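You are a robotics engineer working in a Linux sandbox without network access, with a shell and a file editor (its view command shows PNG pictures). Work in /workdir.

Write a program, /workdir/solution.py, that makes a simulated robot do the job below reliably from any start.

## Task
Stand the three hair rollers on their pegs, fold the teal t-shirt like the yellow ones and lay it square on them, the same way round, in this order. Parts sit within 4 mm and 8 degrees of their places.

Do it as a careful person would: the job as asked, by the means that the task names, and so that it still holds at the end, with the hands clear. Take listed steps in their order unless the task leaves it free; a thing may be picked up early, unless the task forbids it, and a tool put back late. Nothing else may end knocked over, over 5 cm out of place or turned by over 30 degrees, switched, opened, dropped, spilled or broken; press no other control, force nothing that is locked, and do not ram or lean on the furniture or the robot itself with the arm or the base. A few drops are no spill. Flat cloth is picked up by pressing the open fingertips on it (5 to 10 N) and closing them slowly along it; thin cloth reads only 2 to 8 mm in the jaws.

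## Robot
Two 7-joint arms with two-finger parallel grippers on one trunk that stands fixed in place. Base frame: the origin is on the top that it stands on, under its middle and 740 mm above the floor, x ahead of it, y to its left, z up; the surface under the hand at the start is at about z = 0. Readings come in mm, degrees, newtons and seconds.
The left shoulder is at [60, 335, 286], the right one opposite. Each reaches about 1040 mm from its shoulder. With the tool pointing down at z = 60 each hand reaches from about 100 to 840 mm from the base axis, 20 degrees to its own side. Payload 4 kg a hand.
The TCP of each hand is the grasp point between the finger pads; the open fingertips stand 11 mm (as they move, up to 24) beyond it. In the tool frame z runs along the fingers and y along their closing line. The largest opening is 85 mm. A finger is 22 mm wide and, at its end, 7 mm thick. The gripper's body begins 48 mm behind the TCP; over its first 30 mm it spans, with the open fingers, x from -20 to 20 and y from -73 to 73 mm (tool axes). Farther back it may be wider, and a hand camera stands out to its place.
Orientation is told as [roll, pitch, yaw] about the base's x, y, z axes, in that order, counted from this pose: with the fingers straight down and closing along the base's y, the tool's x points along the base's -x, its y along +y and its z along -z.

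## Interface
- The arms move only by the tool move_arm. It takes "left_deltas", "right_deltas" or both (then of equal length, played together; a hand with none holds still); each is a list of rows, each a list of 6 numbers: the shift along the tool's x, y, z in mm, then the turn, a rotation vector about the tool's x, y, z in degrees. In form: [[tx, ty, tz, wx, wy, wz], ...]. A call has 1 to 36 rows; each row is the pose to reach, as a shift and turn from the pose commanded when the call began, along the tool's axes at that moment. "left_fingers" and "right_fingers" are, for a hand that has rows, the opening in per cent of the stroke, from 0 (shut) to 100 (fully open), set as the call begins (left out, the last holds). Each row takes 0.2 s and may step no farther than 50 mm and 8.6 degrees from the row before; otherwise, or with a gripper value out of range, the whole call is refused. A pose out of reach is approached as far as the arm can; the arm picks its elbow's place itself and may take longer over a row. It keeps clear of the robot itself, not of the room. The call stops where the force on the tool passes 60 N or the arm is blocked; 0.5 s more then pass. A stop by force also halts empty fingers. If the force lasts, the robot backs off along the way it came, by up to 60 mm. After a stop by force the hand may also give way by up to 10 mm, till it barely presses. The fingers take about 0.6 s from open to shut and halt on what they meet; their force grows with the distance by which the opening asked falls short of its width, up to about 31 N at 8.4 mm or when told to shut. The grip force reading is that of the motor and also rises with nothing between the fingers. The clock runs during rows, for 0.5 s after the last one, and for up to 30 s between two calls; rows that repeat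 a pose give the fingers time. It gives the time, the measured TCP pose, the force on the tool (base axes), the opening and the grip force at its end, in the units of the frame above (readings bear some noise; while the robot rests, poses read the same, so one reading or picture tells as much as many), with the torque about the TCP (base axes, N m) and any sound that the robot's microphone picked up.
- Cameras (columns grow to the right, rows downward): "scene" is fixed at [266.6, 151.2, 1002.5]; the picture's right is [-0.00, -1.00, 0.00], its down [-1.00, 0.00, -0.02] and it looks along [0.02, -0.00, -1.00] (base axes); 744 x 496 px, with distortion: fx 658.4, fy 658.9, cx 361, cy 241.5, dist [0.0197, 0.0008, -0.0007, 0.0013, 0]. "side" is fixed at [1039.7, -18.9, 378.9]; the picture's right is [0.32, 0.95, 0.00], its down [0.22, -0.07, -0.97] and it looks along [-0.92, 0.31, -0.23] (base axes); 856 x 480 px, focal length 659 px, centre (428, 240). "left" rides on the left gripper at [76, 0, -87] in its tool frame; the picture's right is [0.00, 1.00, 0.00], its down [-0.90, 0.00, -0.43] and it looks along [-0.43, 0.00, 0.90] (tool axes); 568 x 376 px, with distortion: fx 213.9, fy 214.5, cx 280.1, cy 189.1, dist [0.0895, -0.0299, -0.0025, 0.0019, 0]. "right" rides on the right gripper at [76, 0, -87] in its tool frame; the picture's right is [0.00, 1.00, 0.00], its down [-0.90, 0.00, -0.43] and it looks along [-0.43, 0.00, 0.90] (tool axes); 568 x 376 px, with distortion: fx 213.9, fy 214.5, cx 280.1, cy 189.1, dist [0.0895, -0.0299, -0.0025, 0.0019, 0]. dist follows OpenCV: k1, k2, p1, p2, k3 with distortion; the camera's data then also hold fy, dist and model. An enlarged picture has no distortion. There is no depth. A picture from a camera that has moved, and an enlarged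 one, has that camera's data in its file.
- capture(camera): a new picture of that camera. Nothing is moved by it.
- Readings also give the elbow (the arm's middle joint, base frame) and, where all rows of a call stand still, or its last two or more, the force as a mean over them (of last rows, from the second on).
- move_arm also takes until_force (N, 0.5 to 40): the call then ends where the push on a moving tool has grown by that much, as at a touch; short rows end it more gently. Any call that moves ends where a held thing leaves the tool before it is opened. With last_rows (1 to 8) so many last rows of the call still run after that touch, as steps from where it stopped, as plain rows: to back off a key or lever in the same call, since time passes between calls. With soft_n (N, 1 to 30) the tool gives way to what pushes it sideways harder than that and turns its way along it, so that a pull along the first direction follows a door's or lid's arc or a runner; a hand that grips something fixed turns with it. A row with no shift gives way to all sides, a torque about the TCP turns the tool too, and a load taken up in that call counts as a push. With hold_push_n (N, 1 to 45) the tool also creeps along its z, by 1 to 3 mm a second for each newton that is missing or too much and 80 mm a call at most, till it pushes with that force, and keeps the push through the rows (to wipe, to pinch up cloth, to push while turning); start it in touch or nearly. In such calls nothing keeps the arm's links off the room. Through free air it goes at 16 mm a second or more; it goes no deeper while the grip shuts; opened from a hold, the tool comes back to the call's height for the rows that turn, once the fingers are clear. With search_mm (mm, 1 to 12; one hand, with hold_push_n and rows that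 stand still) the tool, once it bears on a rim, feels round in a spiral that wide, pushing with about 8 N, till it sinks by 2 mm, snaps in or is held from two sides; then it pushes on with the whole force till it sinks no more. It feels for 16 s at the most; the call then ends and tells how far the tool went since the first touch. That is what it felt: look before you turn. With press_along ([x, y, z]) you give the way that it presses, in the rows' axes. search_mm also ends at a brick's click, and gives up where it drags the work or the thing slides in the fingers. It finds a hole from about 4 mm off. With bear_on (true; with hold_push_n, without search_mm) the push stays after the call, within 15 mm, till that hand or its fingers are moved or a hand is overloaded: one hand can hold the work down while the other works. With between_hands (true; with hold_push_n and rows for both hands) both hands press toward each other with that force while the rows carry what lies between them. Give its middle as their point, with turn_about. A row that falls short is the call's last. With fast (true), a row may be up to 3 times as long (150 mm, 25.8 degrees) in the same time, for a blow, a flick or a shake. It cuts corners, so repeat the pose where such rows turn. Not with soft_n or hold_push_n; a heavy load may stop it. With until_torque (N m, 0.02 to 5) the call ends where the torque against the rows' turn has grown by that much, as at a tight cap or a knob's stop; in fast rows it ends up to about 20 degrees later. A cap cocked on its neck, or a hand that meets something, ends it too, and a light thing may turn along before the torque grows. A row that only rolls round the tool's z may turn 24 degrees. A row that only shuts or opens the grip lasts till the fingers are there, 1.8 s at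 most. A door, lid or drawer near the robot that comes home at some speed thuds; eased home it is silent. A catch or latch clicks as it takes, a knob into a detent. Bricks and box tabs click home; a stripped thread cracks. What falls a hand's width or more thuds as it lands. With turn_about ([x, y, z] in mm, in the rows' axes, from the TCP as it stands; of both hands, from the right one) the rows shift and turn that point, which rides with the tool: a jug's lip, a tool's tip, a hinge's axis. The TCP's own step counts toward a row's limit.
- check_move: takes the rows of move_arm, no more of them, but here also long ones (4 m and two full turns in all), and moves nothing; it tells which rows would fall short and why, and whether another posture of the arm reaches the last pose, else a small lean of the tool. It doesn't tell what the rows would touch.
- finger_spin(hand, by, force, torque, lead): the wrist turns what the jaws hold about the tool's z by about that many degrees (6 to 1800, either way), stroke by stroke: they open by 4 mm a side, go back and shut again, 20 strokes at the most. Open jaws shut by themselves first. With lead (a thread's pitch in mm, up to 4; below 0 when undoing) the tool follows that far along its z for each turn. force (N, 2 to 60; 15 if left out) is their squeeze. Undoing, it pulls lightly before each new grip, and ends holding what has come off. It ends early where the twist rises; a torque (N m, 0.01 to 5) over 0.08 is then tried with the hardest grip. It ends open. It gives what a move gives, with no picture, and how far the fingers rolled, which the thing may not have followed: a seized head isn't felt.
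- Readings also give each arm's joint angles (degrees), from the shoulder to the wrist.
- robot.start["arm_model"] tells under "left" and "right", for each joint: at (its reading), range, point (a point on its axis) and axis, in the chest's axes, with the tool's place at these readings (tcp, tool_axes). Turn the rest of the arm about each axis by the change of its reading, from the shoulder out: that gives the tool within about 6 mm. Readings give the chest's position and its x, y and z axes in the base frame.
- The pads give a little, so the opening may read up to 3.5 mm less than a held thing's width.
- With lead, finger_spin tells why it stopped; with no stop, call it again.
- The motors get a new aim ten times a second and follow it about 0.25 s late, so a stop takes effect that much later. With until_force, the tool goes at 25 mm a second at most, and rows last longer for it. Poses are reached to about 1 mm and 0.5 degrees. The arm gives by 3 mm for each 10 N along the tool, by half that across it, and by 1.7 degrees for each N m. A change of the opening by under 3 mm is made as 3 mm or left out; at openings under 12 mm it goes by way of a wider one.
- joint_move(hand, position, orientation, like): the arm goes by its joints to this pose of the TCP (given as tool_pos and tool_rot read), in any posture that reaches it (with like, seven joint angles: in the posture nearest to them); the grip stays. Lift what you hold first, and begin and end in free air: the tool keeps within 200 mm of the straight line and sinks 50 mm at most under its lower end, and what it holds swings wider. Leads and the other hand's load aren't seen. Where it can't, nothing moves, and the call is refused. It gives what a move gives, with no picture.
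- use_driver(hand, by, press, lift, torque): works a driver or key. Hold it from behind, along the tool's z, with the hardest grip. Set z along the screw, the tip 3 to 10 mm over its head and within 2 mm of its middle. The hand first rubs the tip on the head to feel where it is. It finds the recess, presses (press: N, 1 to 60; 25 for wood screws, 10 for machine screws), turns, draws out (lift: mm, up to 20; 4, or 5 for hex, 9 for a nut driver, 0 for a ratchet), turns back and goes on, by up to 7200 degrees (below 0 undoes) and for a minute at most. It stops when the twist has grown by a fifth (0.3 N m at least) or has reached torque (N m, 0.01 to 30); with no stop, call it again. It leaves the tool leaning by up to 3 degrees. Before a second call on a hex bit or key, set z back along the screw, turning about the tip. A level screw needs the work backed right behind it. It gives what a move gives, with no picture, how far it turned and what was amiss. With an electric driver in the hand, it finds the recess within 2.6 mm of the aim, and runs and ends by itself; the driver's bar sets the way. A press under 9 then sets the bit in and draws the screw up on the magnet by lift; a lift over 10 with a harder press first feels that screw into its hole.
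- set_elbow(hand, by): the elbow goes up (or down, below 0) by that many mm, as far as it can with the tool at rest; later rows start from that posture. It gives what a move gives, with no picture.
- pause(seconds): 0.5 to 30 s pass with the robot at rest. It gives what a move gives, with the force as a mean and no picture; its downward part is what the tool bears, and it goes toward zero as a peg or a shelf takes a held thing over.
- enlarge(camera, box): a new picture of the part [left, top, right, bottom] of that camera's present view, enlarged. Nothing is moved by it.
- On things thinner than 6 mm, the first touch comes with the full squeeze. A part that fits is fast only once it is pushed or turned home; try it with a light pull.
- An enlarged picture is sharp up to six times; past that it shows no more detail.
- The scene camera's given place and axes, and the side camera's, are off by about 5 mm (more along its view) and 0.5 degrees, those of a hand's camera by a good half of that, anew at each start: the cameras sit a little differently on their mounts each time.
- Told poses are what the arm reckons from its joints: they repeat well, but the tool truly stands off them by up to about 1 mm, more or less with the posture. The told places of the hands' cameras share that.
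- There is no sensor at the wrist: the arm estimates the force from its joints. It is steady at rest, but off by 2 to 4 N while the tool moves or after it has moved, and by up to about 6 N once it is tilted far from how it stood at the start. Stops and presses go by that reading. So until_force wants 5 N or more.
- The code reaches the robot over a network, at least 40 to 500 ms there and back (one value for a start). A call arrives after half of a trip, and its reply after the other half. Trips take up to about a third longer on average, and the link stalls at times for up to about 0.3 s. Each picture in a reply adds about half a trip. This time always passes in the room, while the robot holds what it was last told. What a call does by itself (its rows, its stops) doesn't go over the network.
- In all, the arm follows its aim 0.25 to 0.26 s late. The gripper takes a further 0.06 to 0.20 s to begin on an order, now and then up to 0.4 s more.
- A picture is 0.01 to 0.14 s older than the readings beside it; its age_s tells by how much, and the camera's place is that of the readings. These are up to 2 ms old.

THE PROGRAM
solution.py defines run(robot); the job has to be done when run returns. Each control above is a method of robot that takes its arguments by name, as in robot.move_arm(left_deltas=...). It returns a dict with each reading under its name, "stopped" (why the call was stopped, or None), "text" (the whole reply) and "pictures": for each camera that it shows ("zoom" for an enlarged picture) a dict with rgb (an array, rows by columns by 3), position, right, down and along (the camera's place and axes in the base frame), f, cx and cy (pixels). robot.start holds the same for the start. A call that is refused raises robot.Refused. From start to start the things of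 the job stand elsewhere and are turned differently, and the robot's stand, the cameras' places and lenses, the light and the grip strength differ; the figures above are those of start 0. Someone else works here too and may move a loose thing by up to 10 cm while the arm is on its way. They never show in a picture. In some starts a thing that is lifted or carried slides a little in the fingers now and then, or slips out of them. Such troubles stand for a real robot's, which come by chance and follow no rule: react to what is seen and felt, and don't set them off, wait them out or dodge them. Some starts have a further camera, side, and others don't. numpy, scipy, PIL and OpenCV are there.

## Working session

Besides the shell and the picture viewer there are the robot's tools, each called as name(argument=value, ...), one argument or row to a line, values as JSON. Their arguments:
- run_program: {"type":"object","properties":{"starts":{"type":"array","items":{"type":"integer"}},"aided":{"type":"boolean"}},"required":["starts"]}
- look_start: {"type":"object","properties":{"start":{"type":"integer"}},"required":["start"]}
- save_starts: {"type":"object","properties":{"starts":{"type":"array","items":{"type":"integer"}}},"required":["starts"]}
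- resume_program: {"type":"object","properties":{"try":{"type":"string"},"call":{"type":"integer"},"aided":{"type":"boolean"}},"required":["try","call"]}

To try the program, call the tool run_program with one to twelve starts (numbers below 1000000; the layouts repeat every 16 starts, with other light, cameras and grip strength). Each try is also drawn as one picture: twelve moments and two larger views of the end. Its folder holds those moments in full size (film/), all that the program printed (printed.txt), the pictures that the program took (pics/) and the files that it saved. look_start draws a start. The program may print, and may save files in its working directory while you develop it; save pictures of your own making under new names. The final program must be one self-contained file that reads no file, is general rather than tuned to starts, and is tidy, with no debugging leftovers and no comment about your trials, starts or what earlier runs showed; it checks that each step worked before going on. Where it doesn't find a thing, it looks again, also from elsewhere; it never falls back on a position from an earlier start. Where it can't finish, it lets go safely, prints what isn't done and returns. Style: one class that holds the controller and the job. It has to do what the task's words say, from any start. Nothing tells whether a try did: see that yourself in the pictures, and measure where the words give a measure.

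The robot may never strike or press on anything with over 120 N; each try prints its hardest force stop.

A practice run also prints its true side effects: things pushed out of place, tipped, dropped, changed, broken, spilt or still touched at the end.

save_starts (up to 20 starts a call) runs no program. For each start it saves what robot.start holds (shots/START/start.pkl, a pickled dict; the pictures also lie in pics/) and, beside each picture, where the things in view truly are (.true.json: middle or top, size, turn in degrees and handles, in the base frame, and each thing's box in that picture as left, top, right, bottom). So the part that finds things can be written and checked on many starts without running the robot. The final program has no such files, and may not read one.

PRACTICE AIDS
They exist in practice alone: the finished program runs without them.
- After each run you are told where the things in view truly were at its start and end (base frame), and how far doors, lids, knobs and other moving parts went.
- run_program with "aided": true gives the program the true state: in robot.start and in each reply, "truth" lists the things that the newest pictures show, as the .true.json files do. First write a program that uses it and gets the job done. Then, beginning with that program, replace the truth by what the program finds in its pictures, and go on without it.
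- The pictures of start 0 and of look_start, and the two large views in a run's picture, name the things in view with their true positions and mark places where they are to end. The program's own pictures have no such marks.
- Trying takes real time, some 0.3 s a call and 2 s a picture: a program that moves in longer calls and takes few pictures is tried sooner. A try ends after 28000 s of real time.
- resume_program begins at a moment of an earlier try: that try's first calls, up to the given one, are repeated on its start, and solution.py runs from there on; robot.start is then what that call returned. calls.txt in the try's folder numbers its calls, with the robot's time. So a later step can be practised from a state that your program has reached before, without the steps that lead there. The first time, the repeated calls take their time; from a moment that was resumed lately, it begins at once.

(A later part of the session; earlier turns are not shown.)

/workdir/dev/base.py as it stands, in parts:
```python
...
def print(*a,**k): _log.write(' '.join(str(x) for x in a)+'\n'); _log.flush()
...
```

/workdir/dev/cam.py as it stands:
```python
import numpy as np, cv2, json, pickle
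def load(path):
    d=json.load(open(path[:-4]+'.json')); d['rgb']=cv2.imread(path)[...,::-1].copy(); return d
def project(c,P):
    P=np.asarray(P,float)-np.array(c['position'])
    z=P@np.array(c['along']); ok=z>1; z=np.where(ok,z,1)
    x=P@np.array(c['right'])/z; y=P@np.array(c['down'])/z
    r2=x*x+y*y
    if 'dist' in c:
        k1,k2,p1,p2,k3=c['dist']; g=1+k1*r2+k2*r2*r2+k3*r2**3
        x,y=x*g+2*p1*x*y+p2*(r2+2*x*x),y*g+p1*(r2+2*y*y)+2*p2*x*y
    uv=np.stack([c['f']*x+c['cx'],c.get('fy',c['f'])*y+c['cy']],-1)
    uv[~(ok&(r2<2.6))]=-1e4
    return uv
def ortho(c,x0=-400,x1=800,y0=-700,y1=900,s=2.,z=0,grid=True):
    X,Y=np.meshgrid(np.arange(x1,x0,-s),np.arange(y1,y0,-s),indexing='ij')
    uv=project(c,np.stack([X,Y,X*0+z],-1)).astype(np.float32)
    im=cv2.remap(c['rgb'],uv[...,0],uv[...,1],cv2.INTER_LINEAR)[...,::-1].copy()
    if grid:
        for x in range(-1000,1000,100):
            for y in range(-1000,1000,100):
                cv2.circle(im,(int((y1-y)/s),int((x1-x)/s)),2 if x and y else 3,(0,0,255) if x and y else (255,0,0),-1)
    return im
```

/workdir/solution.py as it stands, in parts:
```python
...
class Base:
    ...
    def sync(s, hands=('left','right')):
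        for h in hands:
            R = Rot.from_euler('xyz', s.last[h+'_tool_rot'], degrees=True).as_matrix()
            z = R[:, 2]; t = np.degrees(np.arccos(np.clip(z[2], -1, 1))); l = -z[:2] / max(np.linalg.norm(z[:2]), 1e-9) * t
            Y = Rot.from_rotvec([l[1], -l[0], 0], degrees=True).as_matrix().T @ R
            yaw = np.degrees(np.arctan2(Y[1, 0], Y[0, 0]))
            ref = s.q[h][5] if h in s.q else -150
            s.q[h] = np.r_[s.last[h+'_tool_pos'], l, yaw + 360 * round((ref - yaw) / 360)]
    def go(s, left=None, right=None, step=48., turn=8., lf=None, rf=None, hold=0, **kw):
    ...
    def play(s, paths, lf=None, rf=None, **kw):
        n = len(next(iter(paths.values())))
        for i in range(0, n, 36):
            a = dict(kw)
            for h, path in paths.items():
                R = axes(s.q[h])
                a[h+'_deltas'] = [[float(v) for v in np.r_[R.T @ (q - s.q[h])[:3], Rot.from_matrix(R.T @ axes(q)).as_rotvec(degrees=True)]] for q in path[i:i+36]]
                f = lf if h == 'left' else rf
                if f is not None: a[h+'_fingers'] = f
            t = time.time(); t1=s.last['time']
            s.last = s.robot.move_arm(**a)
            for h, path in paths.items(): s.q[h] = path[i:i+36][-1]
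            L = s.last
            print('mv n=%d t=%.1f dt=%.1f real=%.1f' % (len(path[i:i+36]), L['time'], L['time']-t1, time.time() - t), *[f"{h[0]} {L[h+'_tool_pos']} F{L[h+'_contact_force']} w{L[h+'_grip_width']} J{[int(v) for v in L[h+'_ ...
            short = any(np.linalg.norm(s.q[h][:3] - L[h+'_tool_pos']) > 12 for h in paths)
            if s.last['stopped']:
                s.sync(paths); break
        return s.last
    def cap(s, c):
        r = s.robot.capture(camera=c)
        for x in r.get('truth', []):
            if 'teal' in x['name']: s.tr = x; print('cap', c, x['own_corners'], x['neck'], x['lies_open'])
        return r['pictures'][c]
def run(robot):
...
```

run_program(
  starts=[0,1,3,7,2],
  aided=true,
)

```text
start 0: the program ran to its end; ended at 57 s after 27 calls; force stops 1, the hardest at 60 N; side effects: wrap tee is still touched; picture: runs/004_start0/film.png
truly, at the start (base frame, mm): roller stand middle [284.0, 369.0, 39.0], turned 103.0 degrees; hair roller middle [413.0, 363.0, 39.0], turned 103.0 degrees; hair roller middle [429.0, 440.0, 39.0], turned 103.0 degrees; hair roller middle [484.0, 393.0, 39.0], turned 103.0 degrees; teal t-shirt middle [335.0, 81.0, 35.0], its own corners (two of the hem, then the upper outer ends) [[360.0, 21.0, 1.0], [313.0, 72.0, 1.0], [347.0, 187.0, 2.0], [375.0, 105.0, 1.0]], the middle of its top edge [356.0, 96.0, 78.0], 17% lying open; roller board middle [354.0, 386.0, 4.0], turned 103.0 degrees; folded yellow t-shirt middle [375.0, -175.0, 39.0], turned 73.0 degrees; folded yellow t-shirt middle [365.0, -175.0, 18.0], turned 70.0 degrees; linen board middle [369.0, -176.0, 4.0], turned 72.0 degrees
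truly, at the end (base frame, mm): roller stand middle [284.0, 369.0, 39.0], turned 103.0 degrees; hair roller middle [413.0, 363.0, 39.0], turned 103.0 degrees; hair roller middle [429.0, 440.0, 39.0], turned 103.0 degrees; hair roller middle [484.0, 393.0, 39.0], turned 103.0 degrees; teal t-shirt middle [363.0, 168.0, 523.0], its own corners (two of the hem, then the upper outer ends) [[336.0, -55.0, 522.0], [352.0, 272.0, 601.0], [311.0, 255.0, 468.0], [372.0, 260.0, 351.0]], the middle of its top edge [347.0, 247.0, 621.0], 16% lying open

start 1: the program ran to its end; ended at 48 s after 27 calls; force stops 0; side effects: wrap tee is still touched; picture: runs/004_start1/film.png
truly, at the start (base frame, mm): roller stand middle [256.0, 392.0, 39.0], turned 95.0 degrees; hair roller middle [383.0, 367.0, 39.0], turned 95.0 degrees; hair roller middle [410.0, 441.0, 39.0], turned 95.0 degrees; hair roller middle [458.0, 387.0, 39.0], turned 95.0 degrees; teal t-shirt middle [318.0, 93.0, 36.0], its own corners (two of the hem, then the upper outer ends) [[391.0, 89.0, 3.0], [306.0, 72.0, 20.0], [303.0, 194.0, 1.0], [372.0, 16.0, 1.0]], the middle of its top edge [225.0, 141.0, 3.0], 16% lying open; roller board middle [328.0, 398.0, 4.0], turned 95.0 degrees; folded yellow t-shirt middle [334.0, -246.0, 39.0], turned 99.0 degrees; folded yellow t-shirt middle [322.0, -259.0, 18.0], turned 97.0 degrees
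truly, at the end (base frame, mm): roller stand middle [256.0, 392.0, 39.0], turned 95.0 degrees; hair roller middle [383.0, 367.0, 39.0], turned 95.0 degrees; hair roller middle [410.0, 441.0, 39.0], turned 95.0 degrees; hair roller middle [458.0, 387.0, 39.0], turned 95.0 degrees; teal t-shirt middle [368.0, 195.0, 368.0], its own corners (two of the hem, then the upper outer ends) [[416.0, 228.0, 384.0], [357.0, 250.0, 461.0], [461.0, 260.0, 188.0], [335.0, -20.0, 368.0]], the middle of its top edge [365.0, 91.0, 203.0], 14% lying open

start 3: the program ran to its end; ended at 61 s after 26 calls; force stops 0; side effects: none; picture: runs/004_start3/film.png
truly, at the start (base frame, mm): roller stand middle [297.0, 423.0, 39.0], turned 93.0 degrees; hair roller middle [423.0, 396.0, 39.0], turned 93.0 degrees; hair roller middle [452.0, 468.0, 39.0], turned 93.0 degrees; hair roller middle [498.0, 413.0, 39.0], turned 93.0 degrees; teal t-shirt middle [309.0, 119.0, 35.0], its own corners (two of the hem, then the upper outer ends) [[284.0, 179.0, 1.0], [331.0, 128.0, 1.0], [297.0, 13.0, 2.0], [269.0, 94.0, 1.0]], the middle of its top edge [288.0, 104.0, 78.0], 17% lying open; roller board middle [369.0, 427.0, 4.0], turned 93.0 degrees; folded yellow t-shirt middle [337.0, -259.0, 39.0], turned 79.0 degrees
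truly, at the end (base frame, mm): roller stand middle [297.0, 423.0, 39.0], turned 93.0 degrees; hair roller middle [423.0, 396.0, 39.0], turned 93.0 degrees; hair roller middle [452.0, 468.0, 39.0], turned 93.0 degrees; hair roller middle [498.0, 413.0, 39.0], turned 93.0 degrees; teal t-shirt middle [345.0, 88.0, 33.0], its own corners (two of the hem, then the upper outer ends) [[271.0, 163.0, 2.0], [345.0, 87.0, 1.0], [442.0, 67.0, 7.0], [262.0, 43.0, 10.0]], the middle of its top edge [366.0, 29.0, 15.0], 18% lying open

start 7: the program ran to its end; ended at 50 s after 27 calls; force stops 0; side effects: wrap tee is still touched; picture: runs/004_start7/film.png
truly, at the start (base frame, mm): roller stand middle [276.0, 382.0, 39.0], turned 98.0 degrees; hair roller middle [404.0, 364.0, 39.0], turned 98.0 degrees; hair roller middle [427.0, 439.0, 39.0], turned 98.0 degrees; hair roller middle [477.0, 388.0, 39.0], turned 98.0 degrees; teal t-shirt middle [326.0, 107.0, 36.0], its own corners (two of the hem, then the upper outer ends) [[253.0, 111.0, 3.0], [338.0, 128.0, 20.0], [342.0, 6.0, 1.0], [272.0, 184.0, 1.0]], the middle of its top edge [419.0, 59.0, 3.0], 17% lying open; folded yellow t-shirt middle [377.0, -179.0, 39.0], turned 108.0 degrees; folded yellow t-shirt middle [367.0, -192.0, 18.0], turned 105.0 degrees; linen board middle [372.0, -183.0, 4.0], turned 106.0 degrees; roller board middle [348.0, 392.0, 4.0], turned 98.0 degrees
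truly, at the end (base frame, mm): roller stand middle [276.0, 382.0, 39.0], turned 98.0 degrees; hair roller middle [404.0, 364.0, 39.0], turned 98.0 degrees; hair roller middle [427.0, 439.0, 39.0], turned 98.0 degrees; hair roller middle [477.0, 388.0, 39.0], turned 98.0 degrees; teal t-shirt middle [377.0, 324.0, 337.0], its own corners (two of the hem, then the upper outer ends) [[369.0, 386.0, 550.0], [356.0, 395.0, 538.0], [424.0, 284.0, 210.0], [383.0, 246.0, 215.0]], the middle of its top edge [407.0, 250.0, 99.0], 12% lying open

start 2: the program ran to its end; ended at 42 s after 26 calls; force stops 0; side effects: pressed on wallx- with the arm or base; picture: runs/004_start2/film.png
truly, at the start (base frame, mm): roller stand middle [238.0, 374.0, 39.0], turned 110.0 degrees; hair roller middle [366.0, 383.0, 39.0], turned 110.0 degrees; hair roller middle [373.0, 461.0, 39.0], turned 110.0 degrees; hair roller middle [433.0, 421.0, 39.0], turned 110.0 degrees; teal t-shirt middle [318.0, 93.0, 36.0], its own corners (two of the hem, then the upper outer ends) [[391.0, 89.0, 3.0], [306.0, 72.0, 20.0], [303.0, 194.0, 1.0], [372.0, 16.0, 1.0]], the middle of its top edge [225.0, 141.0, 3.0], 16% lying open; roller board middle [305.0, 398.0, 4.0], turned 110.0 degrees; folded yellow t-shirt middle [380.0, -248.0, 39.0], turned 102.0 degrees; folded yellow t-shirt middle [370.0, -261.0, 18.0], turned 100.0 degrees; linen board middle [376.0, -252.0, 4.0], turned 101.0 degrees
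truly, at the end (base frame, mm): roller stand middle [238.0, 374.0, 39.0], turned 110.0 degrees; hair roller middle [366.0, 383.0, 39.0], turned 110.0 degrees; hair roller middle [373.0, 461.0, 39.0], turned 110.0 degrees; hair roller middle [433.0, 421.0, 39.0], turned 110.0 degrees; teal t-shirt middle [326.0, 64.0, 27.0], its own corners (two of the hem, then the upper outer ends) [[346.0, 87.0, 3.0], [356.0, 118.0, 4.0], [287.0, 128.0, 27.0], [323.0, 41.0, 9.0]], the middle of its top edge [201.0, -45.0, 1.0], 23% lying open; folded yellow t-shirt middle [380.0, -248.0, 39.0], turned 102.0 degrees
```

```bash
cd /workdir; grep wall runs/004*/log.txt; cut -c1-250 runs/004_start0/log.txt; grep -h -i -E "stopped|short" runs/004_start[1-7]/log.txt | cut -c1-420
```

```text
runs/004_start0/log.txt:wall 1798387971.2790473
runs/004_start0/log.txt:wall 1798388346.8589911
runs/004_start1/log.txt:wall 1798387970.2249703
runs/004_start1/log.txt:wall 1798388255.4466267
runs/004_start2/log.txt:wall 1798387969.714684
runs/004_start2/log.txt:wall 1798388125.2301853
runs/004_start3/log.txt:wall 1798387971.9283743
runs/004_start3/log.txt:wall 1798388191.8518221
runs/004_start7/log.txt:wall 1798387970.0988328
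runs/004_start7/log.txt:wall 1798388312.1780572
wall 1798387971.2790473
mv n=8 t=3.7 dt=3.7 real=3.8 l [329.4, 480.1, 350.0] F[2.7, -0.9, -1.3] w85.3 J[-102, 20, -97, 97, 20, 85, 3] r [329.6, -150.2, 349.8] F[0.2, 1.3, 1.1] w85.3 J[53, 1, 21, 97, 0, 81, 27]  
cap scene [[360.0, 21.0, 1.0], [313.0, 72.0, 1.0], [347.0, 187.0, 2.0], [375.0, 105.0, 1.0]] [356.0, 96.0, 78.0] 0.17
mv n=10 t=6.8 dt=3.1 real=24.1 r [355.9, 96.1, 73.4] F[0.6, -0.3, 1.5] w29.7 J[62, 43, 12, 89, -11, 48, 14]  
mv n=1 t=12.5 dt=5.7 real=53.4 r [355.5, 96.5, 73.5] F[0.5, -0.5, 1.5] w1.9 J[62, 43, 12, 89, -11, 48, 14]  
mv n=14 t=16.0 dt=3.5 real=19.7 r [329.8, 119.9, 800.6] F[-0.4, 0.3, 1.5] w1.6 J[70, -11, 8, 82, 10, 19, -8]  
cap right [[361.0, 71.0, 311.0], [339.0, 160.0, 344.0], [310.0, 199.0, 569.0], [430.0, 136.0, 498.0]] [374.0, 164.0, 751.0] 0.11
tip 0 [361.  71. 311.]
mv n=4 t=17.9 dt=1.9 real=11.3 r [330.3, 119.4, 609.2] F[-0.1, 1.5, 1.3] w1.6 J[49, -11, -6, 118, 9, -16, -10]  
mv n=4 t=20.2 dt=2.3 real=20.9 l [310.3, 212.7, 268.9] F[0.8, 1.0, -0.6] w85.3 J[-84, 40, -119, 129, 24, 48, 24]  
cap left [[359.0, 71.0, 119.0], [334.0, 160.0, 151.0], [290.0, 176.0, 380.0], [429.0, 136.0, 306.0]] [371.0, 166.0, 559.0] 0.1
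cap side [[359.0, 70.0, 119.0], [333.0, 160.0, 151.0], [290.0, 176.0, 380.0], [430.0, 135.0, 306.0]] [371.0, 166.0, 559.0] 0.1
mv n=5 t=25.3 dt=5.1 real=32.6 l [359.8, 70.0, 140.9] F[1.3, 0.7, -2.6] w85.3 J[-27, 38, -57, 143, 12, -17, 42]  
mv n=1 t=28.8 dt=3.5 real=14.8 l [359.2, 70.0, 140.8] F[1.4, 0.5, -3.5] w1.9 J[-26, 38, -57, 144, 12, -17, 42]  
cap side [[440.0, 39.0, 133.0], [364.0, 56.0, 151.0], [302.0, 155.0, 376.0], [406.0, 160.0, 304.0]] [360.0, 168.0, 556.0] 0.13
mv n=3 t=31.5 dt=2.7 real=17.3 r [330.5, 60.1, 459.1] F[-1.3, 2.3, 3.2] w1.6 J[33, -3, -13, 145, 15, -52, -10]  
mv n=8 t=37.4 dt=5.9 real=36.9 r [330.4, -109.6, 500.9] F[0.6, -0.9, 0.5] w85.3 J[93, 13, 77, 64, -14, 112, 38]  
mv n=14 t=41.7 dt=4.3 real=27.6 l [329.2, 119.9, 800.2] F[3.9, 0.1, -3.0] w1.9 J[-106, 34, -172, 92, 48, 40, -35]  
cap left [[388.0, 50.0, 582.0], [332.0, 115.0, 817.0], [222.0, 116.0, 757.0], [340.0, 197.0, 695.0]] [224.0, 175.0, 883.0] 0.17
tip 0 [388.  50. 582.]
mv n=10 t=45.7 dt=4.0 real=22.1 l [330.1, 120.1, 525.0] F[3.1, 0.1, -1.1] w1.9 J[-142, 40, -171, 144, 24, -15, -18]  ['hardest press of base, trunk or arm so far: 35 N']
mv n=2 t=47.4 dt=1.7 real=9.4 r [336.1, -50.4, 370.2] F[0.4, 0.3, 1.9] w85.3 J[116, -23, 60, 109, 15, 54, 10]  ['hardest press of base, trunk or arm so far: 35 N']
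cap right [[383.0, 54.0, 305.0], [333.0, 116.0, 543.0], [222.0, 121.0, 481.0], [338.0, 204.0, 419.0]] [225.0, 176.0, 610.0] 0.16
cap side [[383.0, 54.0, 305.0], [333.0, 116.0, 542.0], [222.0, 121.0, 481.0], [338.0, 204.0, 419.0]] [225.0, 176.0, 610.0] 0.16
mv n=5 t=50.5 dt=3.1 real=12.8 r [383.7, 93.8, 426.6] F[-0.9, 0.8, 2.5] w85.3 J[146, -17, 87, 99, 8, 37, 13]  ['hardest press of base, trunk or arm so far: 35 N']
mv n=1 t=53.7 dt=3.2 real=19.3 r [383.6, 94.8, 427.3] F[-1.0, 0.9, 2.5] w5.1 J[146, -17, 87, 99, 8, 37, 13]  ['hardest press of base, trunk or arm so far: 35 N']
cap side [[396.0, 68.0, 309.0], [333.0, 117.0, 542.0], [222.0, 122.0, 481.0], [338.0, 205.0, 419.0]] [225.0, 176.0, 610.0] 0.16
mv n=7 t=56.5 dt=2.8 real=25.4 l [339.5, 286.5, 592.9] F[3.2, -10.2, -4.5] w1.9 J[-120, 41, -148, 92, 5, 69, 19] r [356.0, -31.0, 516.3] F[0.1, 11.2, 4.1] w3.5 J[107, -23, 42, 94, 19, 60, -5] stopped in row 5 (left hand): the force on the tool passed
cap side [[336.0, -54.0, 522.0], [352.0, 272.0, 601.0], [293.0, 253.0, 473.0], [352.0, 260.0, 352.0]] [347.0, 247.0, 622.0] 0.17
cap scene [[336.0, -55.0, 522.0], [352.0, 272.0, 601.0], [340.0, 262.0, 470.0], [371.0, 260.0, 351.0]] [347.0, 247.0, 621.0] 0.16
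wall 1798388346.8589911
mv n=8 t=37.6 dt=3.6 real=17.3 l [312.1, 165.1, 529.1] F[4.1, 4.3, 0.3] w4.3 J[-136, 50, -162, 144, 59, -8, -45] stopped in row 7 (left hand): the arm was blocked (forearm on something outside); the commanded pose is now the measured one ['hardest press of base, trunk or arm so far: 102 N\nstops so far: 1\nstopped in row 7 (left hand): the arm was blocked (forearm on something outside); the commanded pose is now the 
mv n=9 t=47.8 dt=4.2 real=32.0 l [334.8, 316.1, 476.0] F[0.9, -1.5, 0.0] w4.3 J[-109, 60, -148, 116, 29, 59, 0] r [329.6, 0.9, 465.4] F[-0.1, 5.4, -3.7] w2.4 J[103, -19, 38, 103, 18, 50, -10] stopped in row 7 (left hand): the arm was blocked (upper arm on something outside); the commanded pose is now the measured one ['hardest press of base, trunk or arm so far: 102 N\nstops so far: 2\nstopped in row 7 (left hand): t
mv n=5 t=15.8 dt=1.4 real=3.9 l [302.1, 262.2, 244.7] F[0.8, 2.3, 0.8] w85.1 J[-87, 56, -119, 133, 34, 53, 20] stopped in row 2 (left hand): the arm was blocked (upper arm on something outside); the commanded pose is now the measured one ['hardest press of base, trunk or arm so far: 33 N\nstops so far: 1\nstopped in row 2 (left hand): the arm was blocked (upper arm on something outside); the commanded pose is now the
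mv n=10 t=41.8 dt=3.5 real=3.1 l [344.4, 329.6, 537.0] F[0.3, -0.2, 0.5] w0.0 J[-94, 57, -155, 100, 38, 78, -9] r [348.3, -61.3, 437.3] F[-0.6, 1.7, -2.0] w0.0 J[-44, -26, -40, 108, 126, -73, -114] stopped in row 8 (left hand): the arm was blocked (upper arm on something outside); the commanded pose is now the measured one ['hardest press of base, trunk or arm so far: 164 N\nstops so far: 2\nstopped in row 8 (left ha
mv n=8 t=49.9 dt=3.1 real=30.2 l [349.8, 399.8, 559.7] F[-1.1, 0.9, 0.6] w5.2 J[-118, 35, -130, 79, 7, 88, 33] r [350.0, -120.2, 548.0] F[0.5, 2.2, -1.1] w3.1 J[-51, -25, -31, 88, 129, -94, -121] stopped in row 8 (right hand): the held thing left the tool; the commanded pose is now the measured one ['hardest press of base, trunk or arm so far: 44 N\nstopped in row 8 (right hand): the held thing left the tool; the com
```

View /workdir/runs/004_start1/film.png

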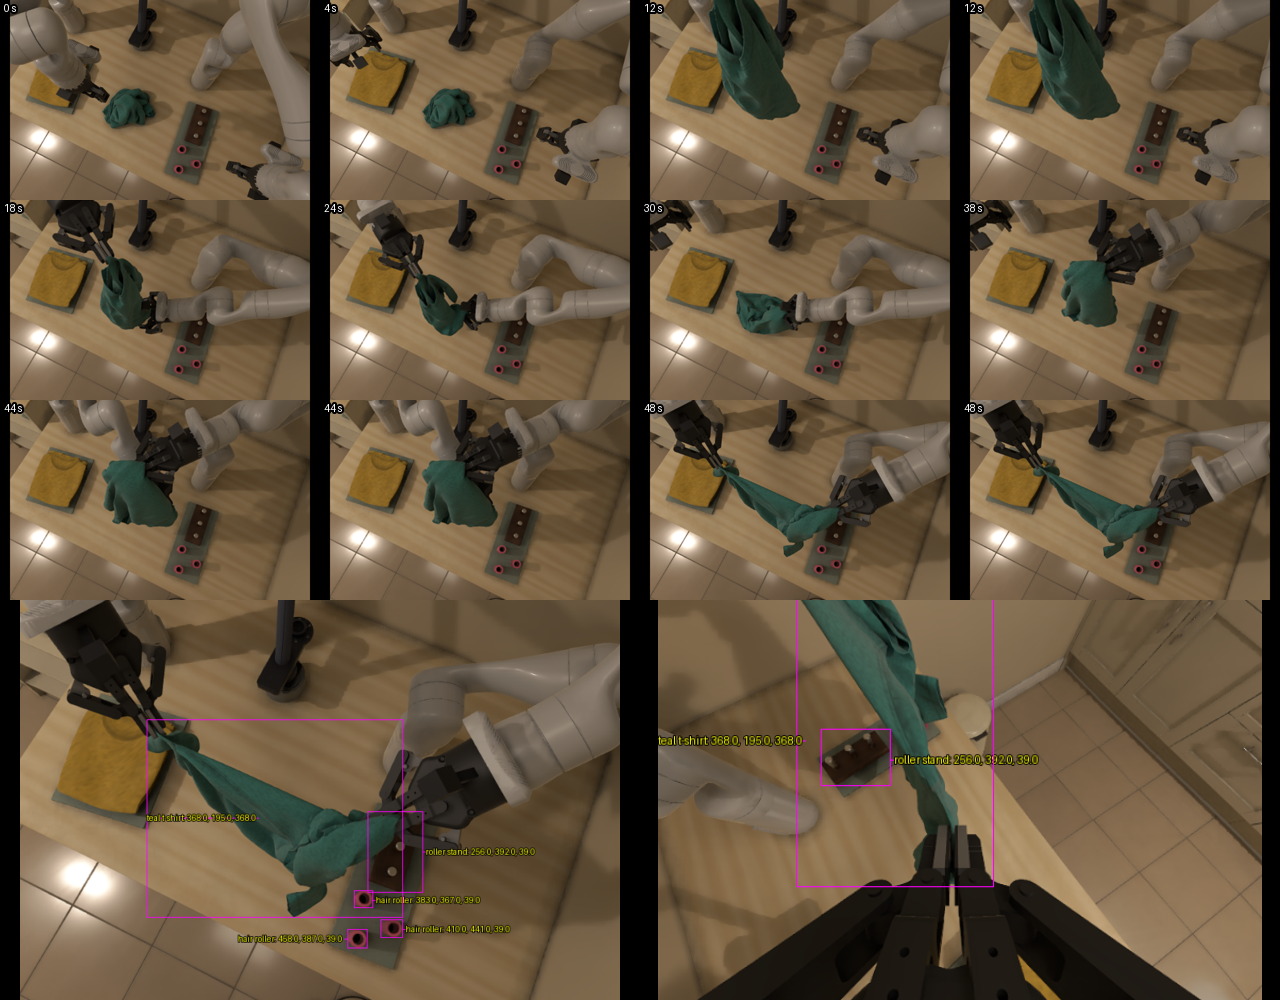

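```bash
cd /workdir && cat > /tmp/c.py <<'E'
import sys;sys.path.insert(0,'dev')
from cam import *
import glob
rows=[]
for i in range(16):
  for cam in ('scene','right','left'):
    c=load(f'shots/{i}/pics/000_{cam}.png'); im=cv2.GaussianBlur(c['rgb'],(0,0),1).astype(float)+2
    rg=np.log(im[...,0]/im[...,1]); bg=np.log(im[...,2]/im[...,1])
    t=json.load(open(f'shots/{i}/pics/000_{cam}.true.json'))['things']
    s=f'{i:2d} {cam:5s}'
    def at(P,n):
        uv=project(c,[P])[0]; u,v=int(uv[0]),int(uv[1])
        if 3<u<im.shape[1]-3 and 3<v<im.shape[0]-3: return f' {n} {np.median(rg[v-2:v+3,u-2:u+3]):5.2f},{np.median(bg[v-2:v+3,u-2:u+3]):5.2f},{im[v,u,1]:3.0f}'
        return ''
    for x in t:
        P=np.array(x['centre'])
        if 'teal' in x['name']: s+=at(P+[0,0,30],'T')+at([P[0]-100,P[1]+150,0],'W')
        if 'yellow' in x['name'] and P[2]>30: s+=at(P,'Y')
        if x['name']=='roller board':
            a=np.radians(x['yaw']); s+=at(P+[55*np.cos(a),55*np.sin(a),4] if cam=='left' else P-[55*np.cos(a),55*np.sin(a),-4],'B')
    if cam!='left' and i%2==0: print(s)
E
python3 /tmp/c.py; python3 -c "
import cv2,numpy as np
ims=[cv2.imread(f'shots/{i}/pics/000_right.png')[:260] for i in range(16) if i!=8]
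cv2.imwrite('/tmp/a.png',np.vstack([np.hstack(ims[i:i+3]) for i in range(0,15,3)]))"
```

```text
 0 scene T -0.54,-0.22, 64 W  0.19,-0.39,107 B  0.01,-0.21, 80 Y  0.22,-0.62,110
 0 right T -0.46,-0.22, 77 W  0.24,-0.43,113 B  0.05,-0.25, 93 Y  0.32,-1.01,119
 2 scene T -0.48,-0.20, 80 W  0.22,-0.37,125 B  0.03,-0.22, 88 Y  0.29,-0.87,118
 2 right T -0.50,-0.18, 96 W  0.17,-0.36,157 B  0.01,-0.22,114 Y  0.25,-0.90,143
 4 scene T -0.55,-0.14, 82 W  0.16,-0.34,122 B -0.02,-0.18, 91
 4 right T -0.58,-0.14, 67 W  0.15,-0.32,114 B -0.05,-0.17, 85 Y  0.23,-0.91,107
 6 scene T -0.48,-0.17, 84 W  0.21,-0.35,135 B  0.03,-0.18,104 Y  0.29,-0.94,129
 6 right T -0.47,-0.19, 84 W  0.21,-0.38,138 B  0.04,-0.20,107 Y  0.28,-0.92,134
 8 scene T -0.51,-0.21, 68 W  0.18,-0.35, 84 B  0.01,-0.22, 84
 8 right B  0.02,-0.19,117
10 scene T -0.11,-0.19, 28 W  0.26,-0.35, 98 B  0.07,-0.19, 67 Y  0.36,-0.99, 89
10 right T -0.49,-0.19, 65 W  0.22,-0.35,113 B  0.02,-0.21, 82 Y  0.31,-0.92,111
12 scene T -0.53,-0.15, 83 W  0.20,-0.35,124 B  0.01,-0.18, 91 Y  0.28,-0.93,121
12 right T -0.51,-0.12, 93 W  0.21,-0.33,107 B  0.00,-0.17,105 Y  0.25,-0.90,136
14 scene T -0.42,-0.27, 47 W  0.23,-0.34,108 Y  0.33,-0.99,102 B  0.04,-0.20, 75
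14 right T -0.53,-0.17, 70 W  0.20,-0.35,108 Y  0.30,-0.99,100 B  0.01,-0.21, 73
```

View /tmp/a.png

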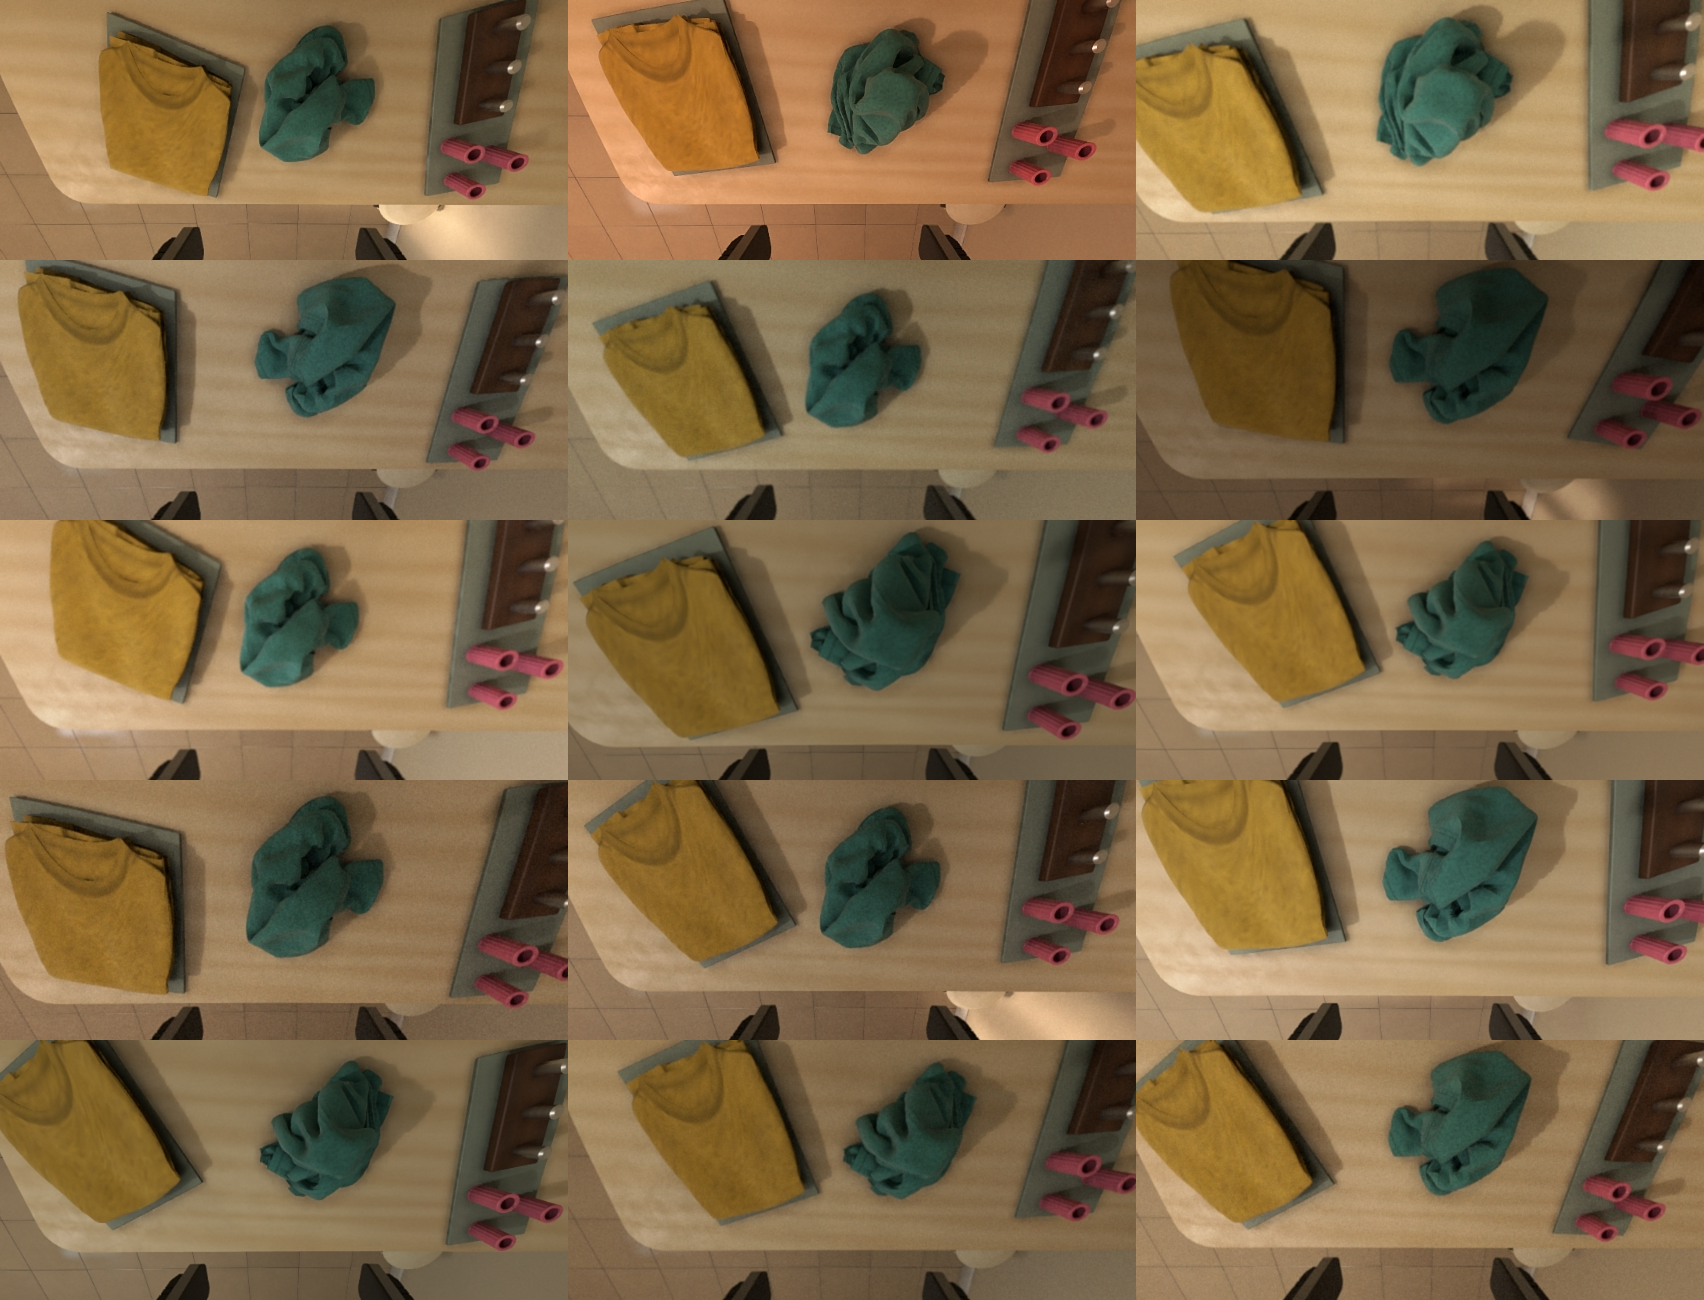

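```bash
cd /workdir && cat > dev/core.py <<'E'
import cv2
import numpy as np
from scipy import ndimage, optimize
from scipy.spatial.transform import Rotation

HANDS = ("left", "right")
OTHER = {"left": "right", "right": "left"}
DOWN = np.diag([-1.0, 1.0, -1.0])
CELL = 2.0
MAP_X, MAP_Y = np.arange(-100, 820, CELL), np.arange(-520, 800, CELL)
GRID = np.stack(np.meshgrid(MAP_X, MAP_Y, indexing="ij"), -1)


def unit(v):
    return np.asarray(v, float) / max(np.linalg.norm(v), 1e-9)


def heading(v):
    return float(np.degrees(np.arctan2(v[1], v[0])))


def along(degrees):
    return np.array([np.cos(np.radians(degrees)), np.sin(np.radians(degrees))])


def dist(a, b):
    return float(np.linalg.norm(np.subtract(a, b)))


def tool_axes(pose):
    """A pose is [x, y, z, lean towards x, lean towards y, yaw], in mm and degrees."""
    lean = Rotation.from_rotvec([pose[4], -pose[3], 0], degrees=True)
    return (lean * Rotation.from_euler("z", pose[5], degrees=True)).as_matrix() @ DOWN


def project(picture, points):
    """Pixels of points of the base frame; far outside the picture where they are out of view."""
    rel = np.asarray(points, float) - picture["position"]
    depth = rel @ picture["along"]
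    x, y = (rel @ picture[k] / np.maximum(depth, 1.0) for k in ("right", "down"))
    r2 = x * x + y * y
    if "dist" in picture:
        k1, k2, p1, p2, k3 = picture["dist"]
        gain = 1 + r2 * (k1 + r2 * (k2 + r2 * k3))
        x, y = (x * gain + 2 * p1 * x * y + p2 * (r2 + 2 * x * x),
                y * gain + 2 * p2 * x * y + p1 * (r2 + 2 * y * y))
    pixels = np.stack([picture["f"] * x + picture["cx"], picture.get("fy", picture["f"]) * y + picture["cy"]], -1)
    pixels[(depth < 1) | (r2 > 2.3)] = -1e4
    return pixels


def top_view(picture, z=0.0, grid=GRID, hand=True):
    """The picture as seen from straight above on the level z, and where it shows that level."""
    points = np.dstack([grid, np.broadcast_to(z, grid.shape[:2])])
    pixels = project(picture, points).astype(np.float32)
    rows, columns = picture["rgb"].shape[:2]
    seen = (pixels.min(-1) > 1) & (pixels[..., 0] < columns - 2) & (pixels[..., 1] < rows - 2)
    if hand:
        rel = points - picture["position"]
        depth = np.maximum(rel @ picture["along"], 1.0)
        seen &= rel @ picture["down"] / depth < 0.07 + 0.5 * np.clip(np.abs(rel @ picture["right"] / depth) - 0.55, 0, 1)
    return cv2.remap(picture["rgb"], pixels[..., 0], pixels[..., 1], cv2.INTER_LINEAR), seen


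def chroma(rgb, blur=1.0):
    """log(red / green) and log(blue / green)."""
    logs = np.log(cv2.GaussianBlur(rgb.astype(np.float32), (0, 0), blur) + 2)
    return logs[..., [0, 2]] - logs[..., [1]]


def largest(mask):
    labels, count = ndimage.label(mask)
    return labels == 1 + np.bincount(labels.ravel())[1:].argmax() if count else mask


def cell(point):
    i = np.rint((np.asarray(point)[..., 0] - MAP_X[0]) / CELL).astype(int)
    j = np.rint((np.asarray(point)[..., 1] - MAP_Y[0]) / CELL).astype(int)
    return np.clip(i, 0, len(MAP_X) - 1), np.clip(j, 0, len(MAP_Y) - 1)


class Job:
    def __init__(self, robot):
        self.robot = robot
        self.reply = robot.start
        chest = np.array(robot.start["chest position"])
        self.shoulder, self.pose, self.wood = {}, {}, {}
        for hand in HANDS:
            points = np.array(robot.start["arm_model"][hand]["point"])
            self.shoulder[hand] = chest + [points[0][0], points[0][1], points[1][2]]
            self.pose[hand] = np.zeros(6)
            self.adopt_measured(hand)

    def adopt_measured(self, hand):
        turn = Rotation.from_euler("xyz", self.reply[hand + "_tool_rot"], degrees=True).as_matrix()
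        lean = -unit(turn[:2, 2]) * np.degrees(np.arccos(np.clip(turn[2, 2], -1, 1)))
        upright = Rotation.from_rotvec([lean[1], -lean[0], 0], degrees=True).as_matrix().T @ turn
        yaw = heading(upright[:, 0])
        yaw += 360 * round((self.pose[hand][5] - yaw) / 360)
        self.pose[hand] = np.r_[self.reply[hand + "_tool_pos"], lean, yaw]

    def easy_lean(self, hand, point):
        """The least lean along the arm that keeps the elbow bent, and in front of the shoulder."""
        rel = np.asarray(point, float) - self.shoulder[hand]
        leans = np.arange(-60, 71, 1.0)
        out = np.hypot(*rel[:2]) - 310 * np.sin(np.radians(leans))
        up = rel[2] + 310 * np.cos(np.radians(leans))
        span = np.clip(np.hypot(out, up), 110, 733)
        upper = 90 - np.degrees(np.arctan2(up, out) + np.arccos((421 ** 2 + span ** 2 - 314 ** 2) / (2 * 421 * span)))
        cost = np.abs(leans) + 3 * np.maximum(np.hypot(out, up) - 695, 0) + 3 * np.maximum(275 - span, 0)
        cost += 4 * np.maximum(8 - upper, 0)
        return leans[cost.argmin()] * unit(rel[:2])

    def at(self, hand, point, yaw=None):
        return np.r_[point, self.easy_lean(hand, point), self.pose[hand][5] if yaw is None else yaw]

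    def near_yaw(self, hand, yaw, period=180, want=None):
        """Of the yaws that are the same to the jaws, one that the wrist reaches."""
        want = self.pose[hand][5] if want is None else want
        low, high = (-290, -10) if hand == "left" else (-250, 10)
        options = yaw + period * np.arange(-4, 5)
        return float(min(options, key=lambda y: abs(y - want) + 5 * max(low - y, y - high, 0)))

    def move(self, ways, step=48.0, turn=8.0, rest=0, jaws=None, **options):
        """Lead the hands through their lists of poses, in step with each other."""
        ways = {hand: np.atleast_2d(way) for hand, way in ways.items()}
        paths = {hand: [self.pose[hand]] for hand in ways}
        for k in range(max(map(len, ways.values()))):
            legs = {hand: way[min(k, len(way) - 1)] - paths[hand][-1] for hand, way in ways.items()}
            count = int(np.ceil(max(max(np.linalg.norm(d[:3]) / step, np.linalg.norm(d[3:]) / turn, 0.1)
                                    for d in legs.values())))
            for hand, leg in legs.items():
                paths[hand] += [paths[hand][-1] + leg * i / count for i in range(1, count + 1)]
        paths = {hand: path[1:] + path[-1:] * rest for hand, path in paths.items()}
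        if step > 49 or turn > 8.5:
            options["fast"] = True
        for hand, opening in (jaws or {}).items():
            options[hand + "_fingers"] = float(np.clip(opening / 0.85, 0, 100))
        for first in range(0, len(paths[hand]), 36):
            for hand, path in paths.items():
                now, axes = self.pose[hand], tool_axes(self.pose[hand])
                options[hand + "_deltas"] = [
                    [*map(float, axes.T @ (pose - now)[:3]),
                     *map(float, Rotation.from_matrix(axes.T @ tool_axes(pose)).as_rotvec(degrees=True))]
                    for pose in path[first:first + 36]]
                self.pose[hand] = path[first:first + 36][-1]
            self.reply = self.robot.move_arm(**options)
            if self.reply["stopped"]:
                for hand in paths:
                    self.adopt_measured(hand)
                return False
        return True

    def line(self, hand, points, yaw=None, start=None):
        """Poses along straight legs through the points, each with its easy lean."""
        now = self.pose[hand] if start is None else start
        yaw = now[5] if yaw is None else yaw
        way = np.vstack([now[:3], points])
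        way = np.vstack([np.linspace(a, b, 3)[1:] for a, b in zip(way, way[1:])])
        return [self.at(hand, p, y) for p, y in zip(way, np.linspace(now[5], yaw, len(way) + 1)[1:])]

    def capture(self, camera):
        return self.robot.capture(camera=camera)["pictures"][camera]

    def colours(self, camera, picture, z=0.0):
        rgb, seen = top_view(picture, z, hand=camera in HANDS)
        tint = chroma(rgb)
        if camera not in self.wood:
            near = tint[seen & (GRID[..., 0] > 100) & (GRID[..., 0] < 520) & (np.abs(GRID[..., 1] - 100) < 500)]
            counts, red, blue = np.histogram2d(*near.T, bins=60, range=[[-0.2, 0.8], [-1.0, 0.0]])
            i, j = np.unravel_index(ndimage.gaussian_filter(counts, 1.5).argmax(), counts.shape)
            self.wood[camera] = np.array([red[i:i + 2].mean(), blue[j:j + 2].mean()])
        return rgb, tint - self.wood[camera], seen

    def see_shirt(self, camera):
        picture = self.capture(camera)
        rgb, tint, seen = self.colours(camera, picture, 4.0)
        mask = ndimage.binary_opening((tint[..., 0] < -0.42) & seen, iterations=1)
        mask = ndimage.binary_fill_holes(largest(ndimage.binary_closing(mask, iterations=2)))
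        self.show(rgb, mask)
        return mask

    def show(self, *a, **k):
        pass

    def pinch(self, grips, opening=40.0):
        """grips: hand -> (x, y, yaw)"""
        self.move({h: [*self.line(h, [[*g[:2], 130]], g[2]), self.at(h, [*g[:2], 45], g[2])] for h, g in grips.items()},
                  step=110, turn=22, jaws={h: opening for h in grips})
        self.move({h: self.at(h, [*g[:2], 22], g[2]) for h, g in grips.items()}, step=12)
        self.move({h: self.pose[h] for h in grips}, rest=4, jaws={h: 0 for h in grips})

    def tip(self, mask, direction, inset=18.0):
        points = GRID[mask]
        reach = points @ direction
        end = points[reach > reach.max() - 4].mean(0)
        inward = unit(points[np.linalg.norm(points - end, axis=1) < 50].mean(0) - end)
        return end + inset * inward, heading(inward)
E
cat > dev/devtools.py <<'E'


import os, time, pickle, re
_log = open('log.txt', 'a')
def log(*a):
    _log.write(' '.join(str(np.round(x, 1).tolist()) if isinstance(x, np.ndarray) else str(x) for x in a) + '\n'); _log.flush()
_m = re.search(r'start(\d+)', os.getcwd())
START = int(_m.group(1)) if _m else -1
class Spy:
    def __init__(s, robot):
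        s.r = robot; s.start = robot.start; s.Refused = robot.Refused; s.n = 0; s.truth = None; s.t = robot.start.get('time', 0); s.things = {}
    def __getattr__(s, name):
        def call(**k):
            t = time.time(); L = getattr(s.r, name)(**k); s.n += 1
            for x in L.get('truth', []) or []:
                if 'teal' in x['name']: s.truth = x
            if 'time' in L:
                hs = [h for h in HANDS if h + '_deltas' in k or k.get('hand') == h]
                n = len(k[hs[0] + '_deltas']) if name == 'move_arm' else 0
                I = lambda v: ','.join('%.0f' % a for a in v)
                log('#%d %s n=%d t=%.1f dt=%.1f real=%.0f' % (s.n, name[:4], n, L['time'], L['time'] - s.t, time.time() - t),
                    *['%s %s F%s w%.1f E%s J%s' % (h[0].upper(), I(L[h + '_tool_pos']), I(L[h + '_contact_force']), L[h + '_grip_width'], I(L[h + '_elbow'][:2]), I(L[h + '_joint angles'])) for h in hs],
                    (L['stopped'] or '')[:110], *[l[:150] for l in L['text'].split('\n') if re.search('hardest|sound|heard|short', l)])
                s.t = L['time']
            else:
                log('#%d %s %s' % (s.n, name, k.get('camera', '')), *([np.array(s.truth['own_corners'], int), np.array(s.truth['neck'], int), s.truth['lies_open']] if s.truth and name == 'capture' else []))
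            return L
        return call
class Dev(Job):
    k = 0
    def show(self, rgb, mask=None, marks=(), lines=(), name=''):
        im = np.ascontiguousarray(rgb[..., ::-1]); self.k += 1
        tr = self.robot.truth
        with open('v%02d.pkl' % self.k, 'wb') as f: pickle.dump(dict(rgb=rgb, mask=mask, truth=tr, call=self.robot.n), f)
        px = lambda p: (int((p[1] - MAP_Y[0]) / CELL), int((p[0] - MAP_X[0]) / CELL))
        if mask is not None:
            cv2.drawContours(im, cv2.findContours(mask.astype(np.uint8), cv2.RETR_LIST, cv2.CHAIN_APPROX_NONE)[0], -1, (255, 255, 255), 1)
        if tr:
            for p, c in zip(tr['own_corners'] + [tr['neck']], [(0, 0, 255), (0, 140, 255), (255, 0, 0), (255, 200, 0), (255, 0, 255)]):
                cv2.circle(im, px(p), 4, c, -1 if p[2] < 70 else 1)
        for p in marks: cv2.drawMarker(im, px(p), (0, 255, 0), cv2.MARKER_CROSS, 10, 1)
        for l in lines: cv2.polylines(im, [np.array([px(p) for p in l])], True, (0, 255, 255), 1)
        im = np.ascontiguousarray(im[::-1, ::-1])
        cv2.imwrite('v%02d.png' % self.k, im)
        log('view', self.k, name)
E
cat > dev/sheet.py <<'E'
import sys,glob,cv2,numpy as np,os
# sheet.py RUN views(comma or 'all' or negative) [starts] [scale] [cols]
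run=sys.argv[1]; views=sys.argv[2]; starts=sys.argv[3].split(',') if len(sys.argv)>3 and sys.argv[3]!='-' else None
sc=float(sys.argv[4]) if len(sys.argv)>4 else 0.8; cols=int(sys.argv[5]) if len(sys.argv)>5 else 4
ims=[]
for d in sorted(glob.glob(f'/workdir/runs/{run}_*start*'),key=lambda d:int(''.join(c for c in d.split('start')[1].split('_')[0] if c.isdigit()))):
    s=d.split('start')[1].split('_')[0]
    if starts and s not in starts: continue
    fs=sorted(glob.glob(d+'/v[0-9]*.png'))
    if views!='all':
        sel=[]
        for v in views.split(','):
            if ':' in v: a,b=v.split(':'); sel+=fs[int(a)-1 if int(a)>0 else int(a):int(b) if b else None]
            else:
                i=int(v)-1 if int(v)>0 else int(v); sel.append(fs[i] if -len(fs)<=i<len(fs) else None)
        fs=sel
    for f in fs:
        im=cv2.imread(f) if f else np.zeros((460,660,3),np.uint8)
        if im.shape[:2]==(460,660): im=im[100:410,130:540] if int(s)%16!=8 else im[40:350,40:450]
        else: im=cv2.resize(im,(410,310))
        im=np.clip(im*(130/max(np.percentile(im[...,1],85),40)),0,255).astype(np.uint8)
        im=cv2.resize(im,None,fx=sc,fy=sc,interpolation=cv2.INTER_AREA if sc<1 else cv2.INTER_CUBIC)
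        cv2.putText(im,f's{s} {os.path.basename(f)[:-4] if f else ""}',(3,14),0,0.5,(255,255,255),1); ims.append(im)
while len(ims)%cols: ims.append(ims[0]*0)
cv2.imwrite('/tmp/a.png',np.vstack([np.hstack(ims[i:i+cols]) for i in range(0,len(ims),cols)]))
E
cat > /tmp/x.py <<'E'
def run(robot):
    j = Dev(Spy(robot)); L, R = HANDS
    F = dict(step=110, turn=22)
    j.move({L: j.line(L, [[450, 450, 350]], -180), R: j.line(R, [[370, 80, 450]], -180)}, **F)
    m = j.see_shirt(R); j.colours(L, j.capture(L))
    P = GRID[m]; c = P.mean(0); d = unit(P[np.linalg.norm(P - c, axis=1).argmax()] - c)
    p, a = j.tip(m, d, 22)
    j.pinch({R: (*p, j.near_yaw(R, a, want=-130))})
    j.move({R: j.line(R, [[*p, 250], [370, 230, 620]], -125)}, step=80, turn=16, rest=2)
    j.capture(L)
    j.move({R: j.line(R, [[360, -170, 220]]), L: j.line(L, [[450, 260, 330]], -180)}, step=45)
    m = j.see_shirt(L)
    p, a = j.tip(m, np.array([0, 1.]))
    j.pinch({L: (*p, j.near_yaw(L, a, want=-200))})
    j.move({R: j.pose[R]}, jaws={R: 85}, rest=2)
    j.move({L: j.line(L, [[*p, 250], [380, 20, 620]], -220), R: j.line(R, [[360, -250, 330], [360, -300, 400]], -180)}, step=80, turn=16, rest=2)
    j.capture(R)
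    j.move({L: j.line(L, [[420, 340, 300]]), R: j.line(R, [[400, -60, 350]], -180)}, step=45)
    m = j.see_shirt(R)
    p, a = j.tip(m, np.array([0, -1.]))
    j.pinch({R: (*p, j.near_yaw(R, a, want=-110))})
    j.move({L: j.line(L, [[400, 370, 480]], -270), R: j.line(R, [[400, -130, 480]], -90)}, step=80, turn=16)
    j.move({L: j.line(L, [[400, 430, 480]]), R: j.line(R, [[400, -190, 480]])}, until_force=6)
    log('span', dist(j.pose[L][:3], j.pose[R][:3])); j.capture('side')
    j.move({L: j.line(L, [[520, 370, 400], [330, 370, 210]]), R: j.line(R, [[520, -130, 400], [330, -130, 210]])}, step=45)
    j.see_shirt('scene'); j.see_shirt(L); j.see_shirt(R); j.capture('side')
E
cat dev/core.py dev/devtools.py /tmp/x.py > solution.py
```

```text
(no output)
```

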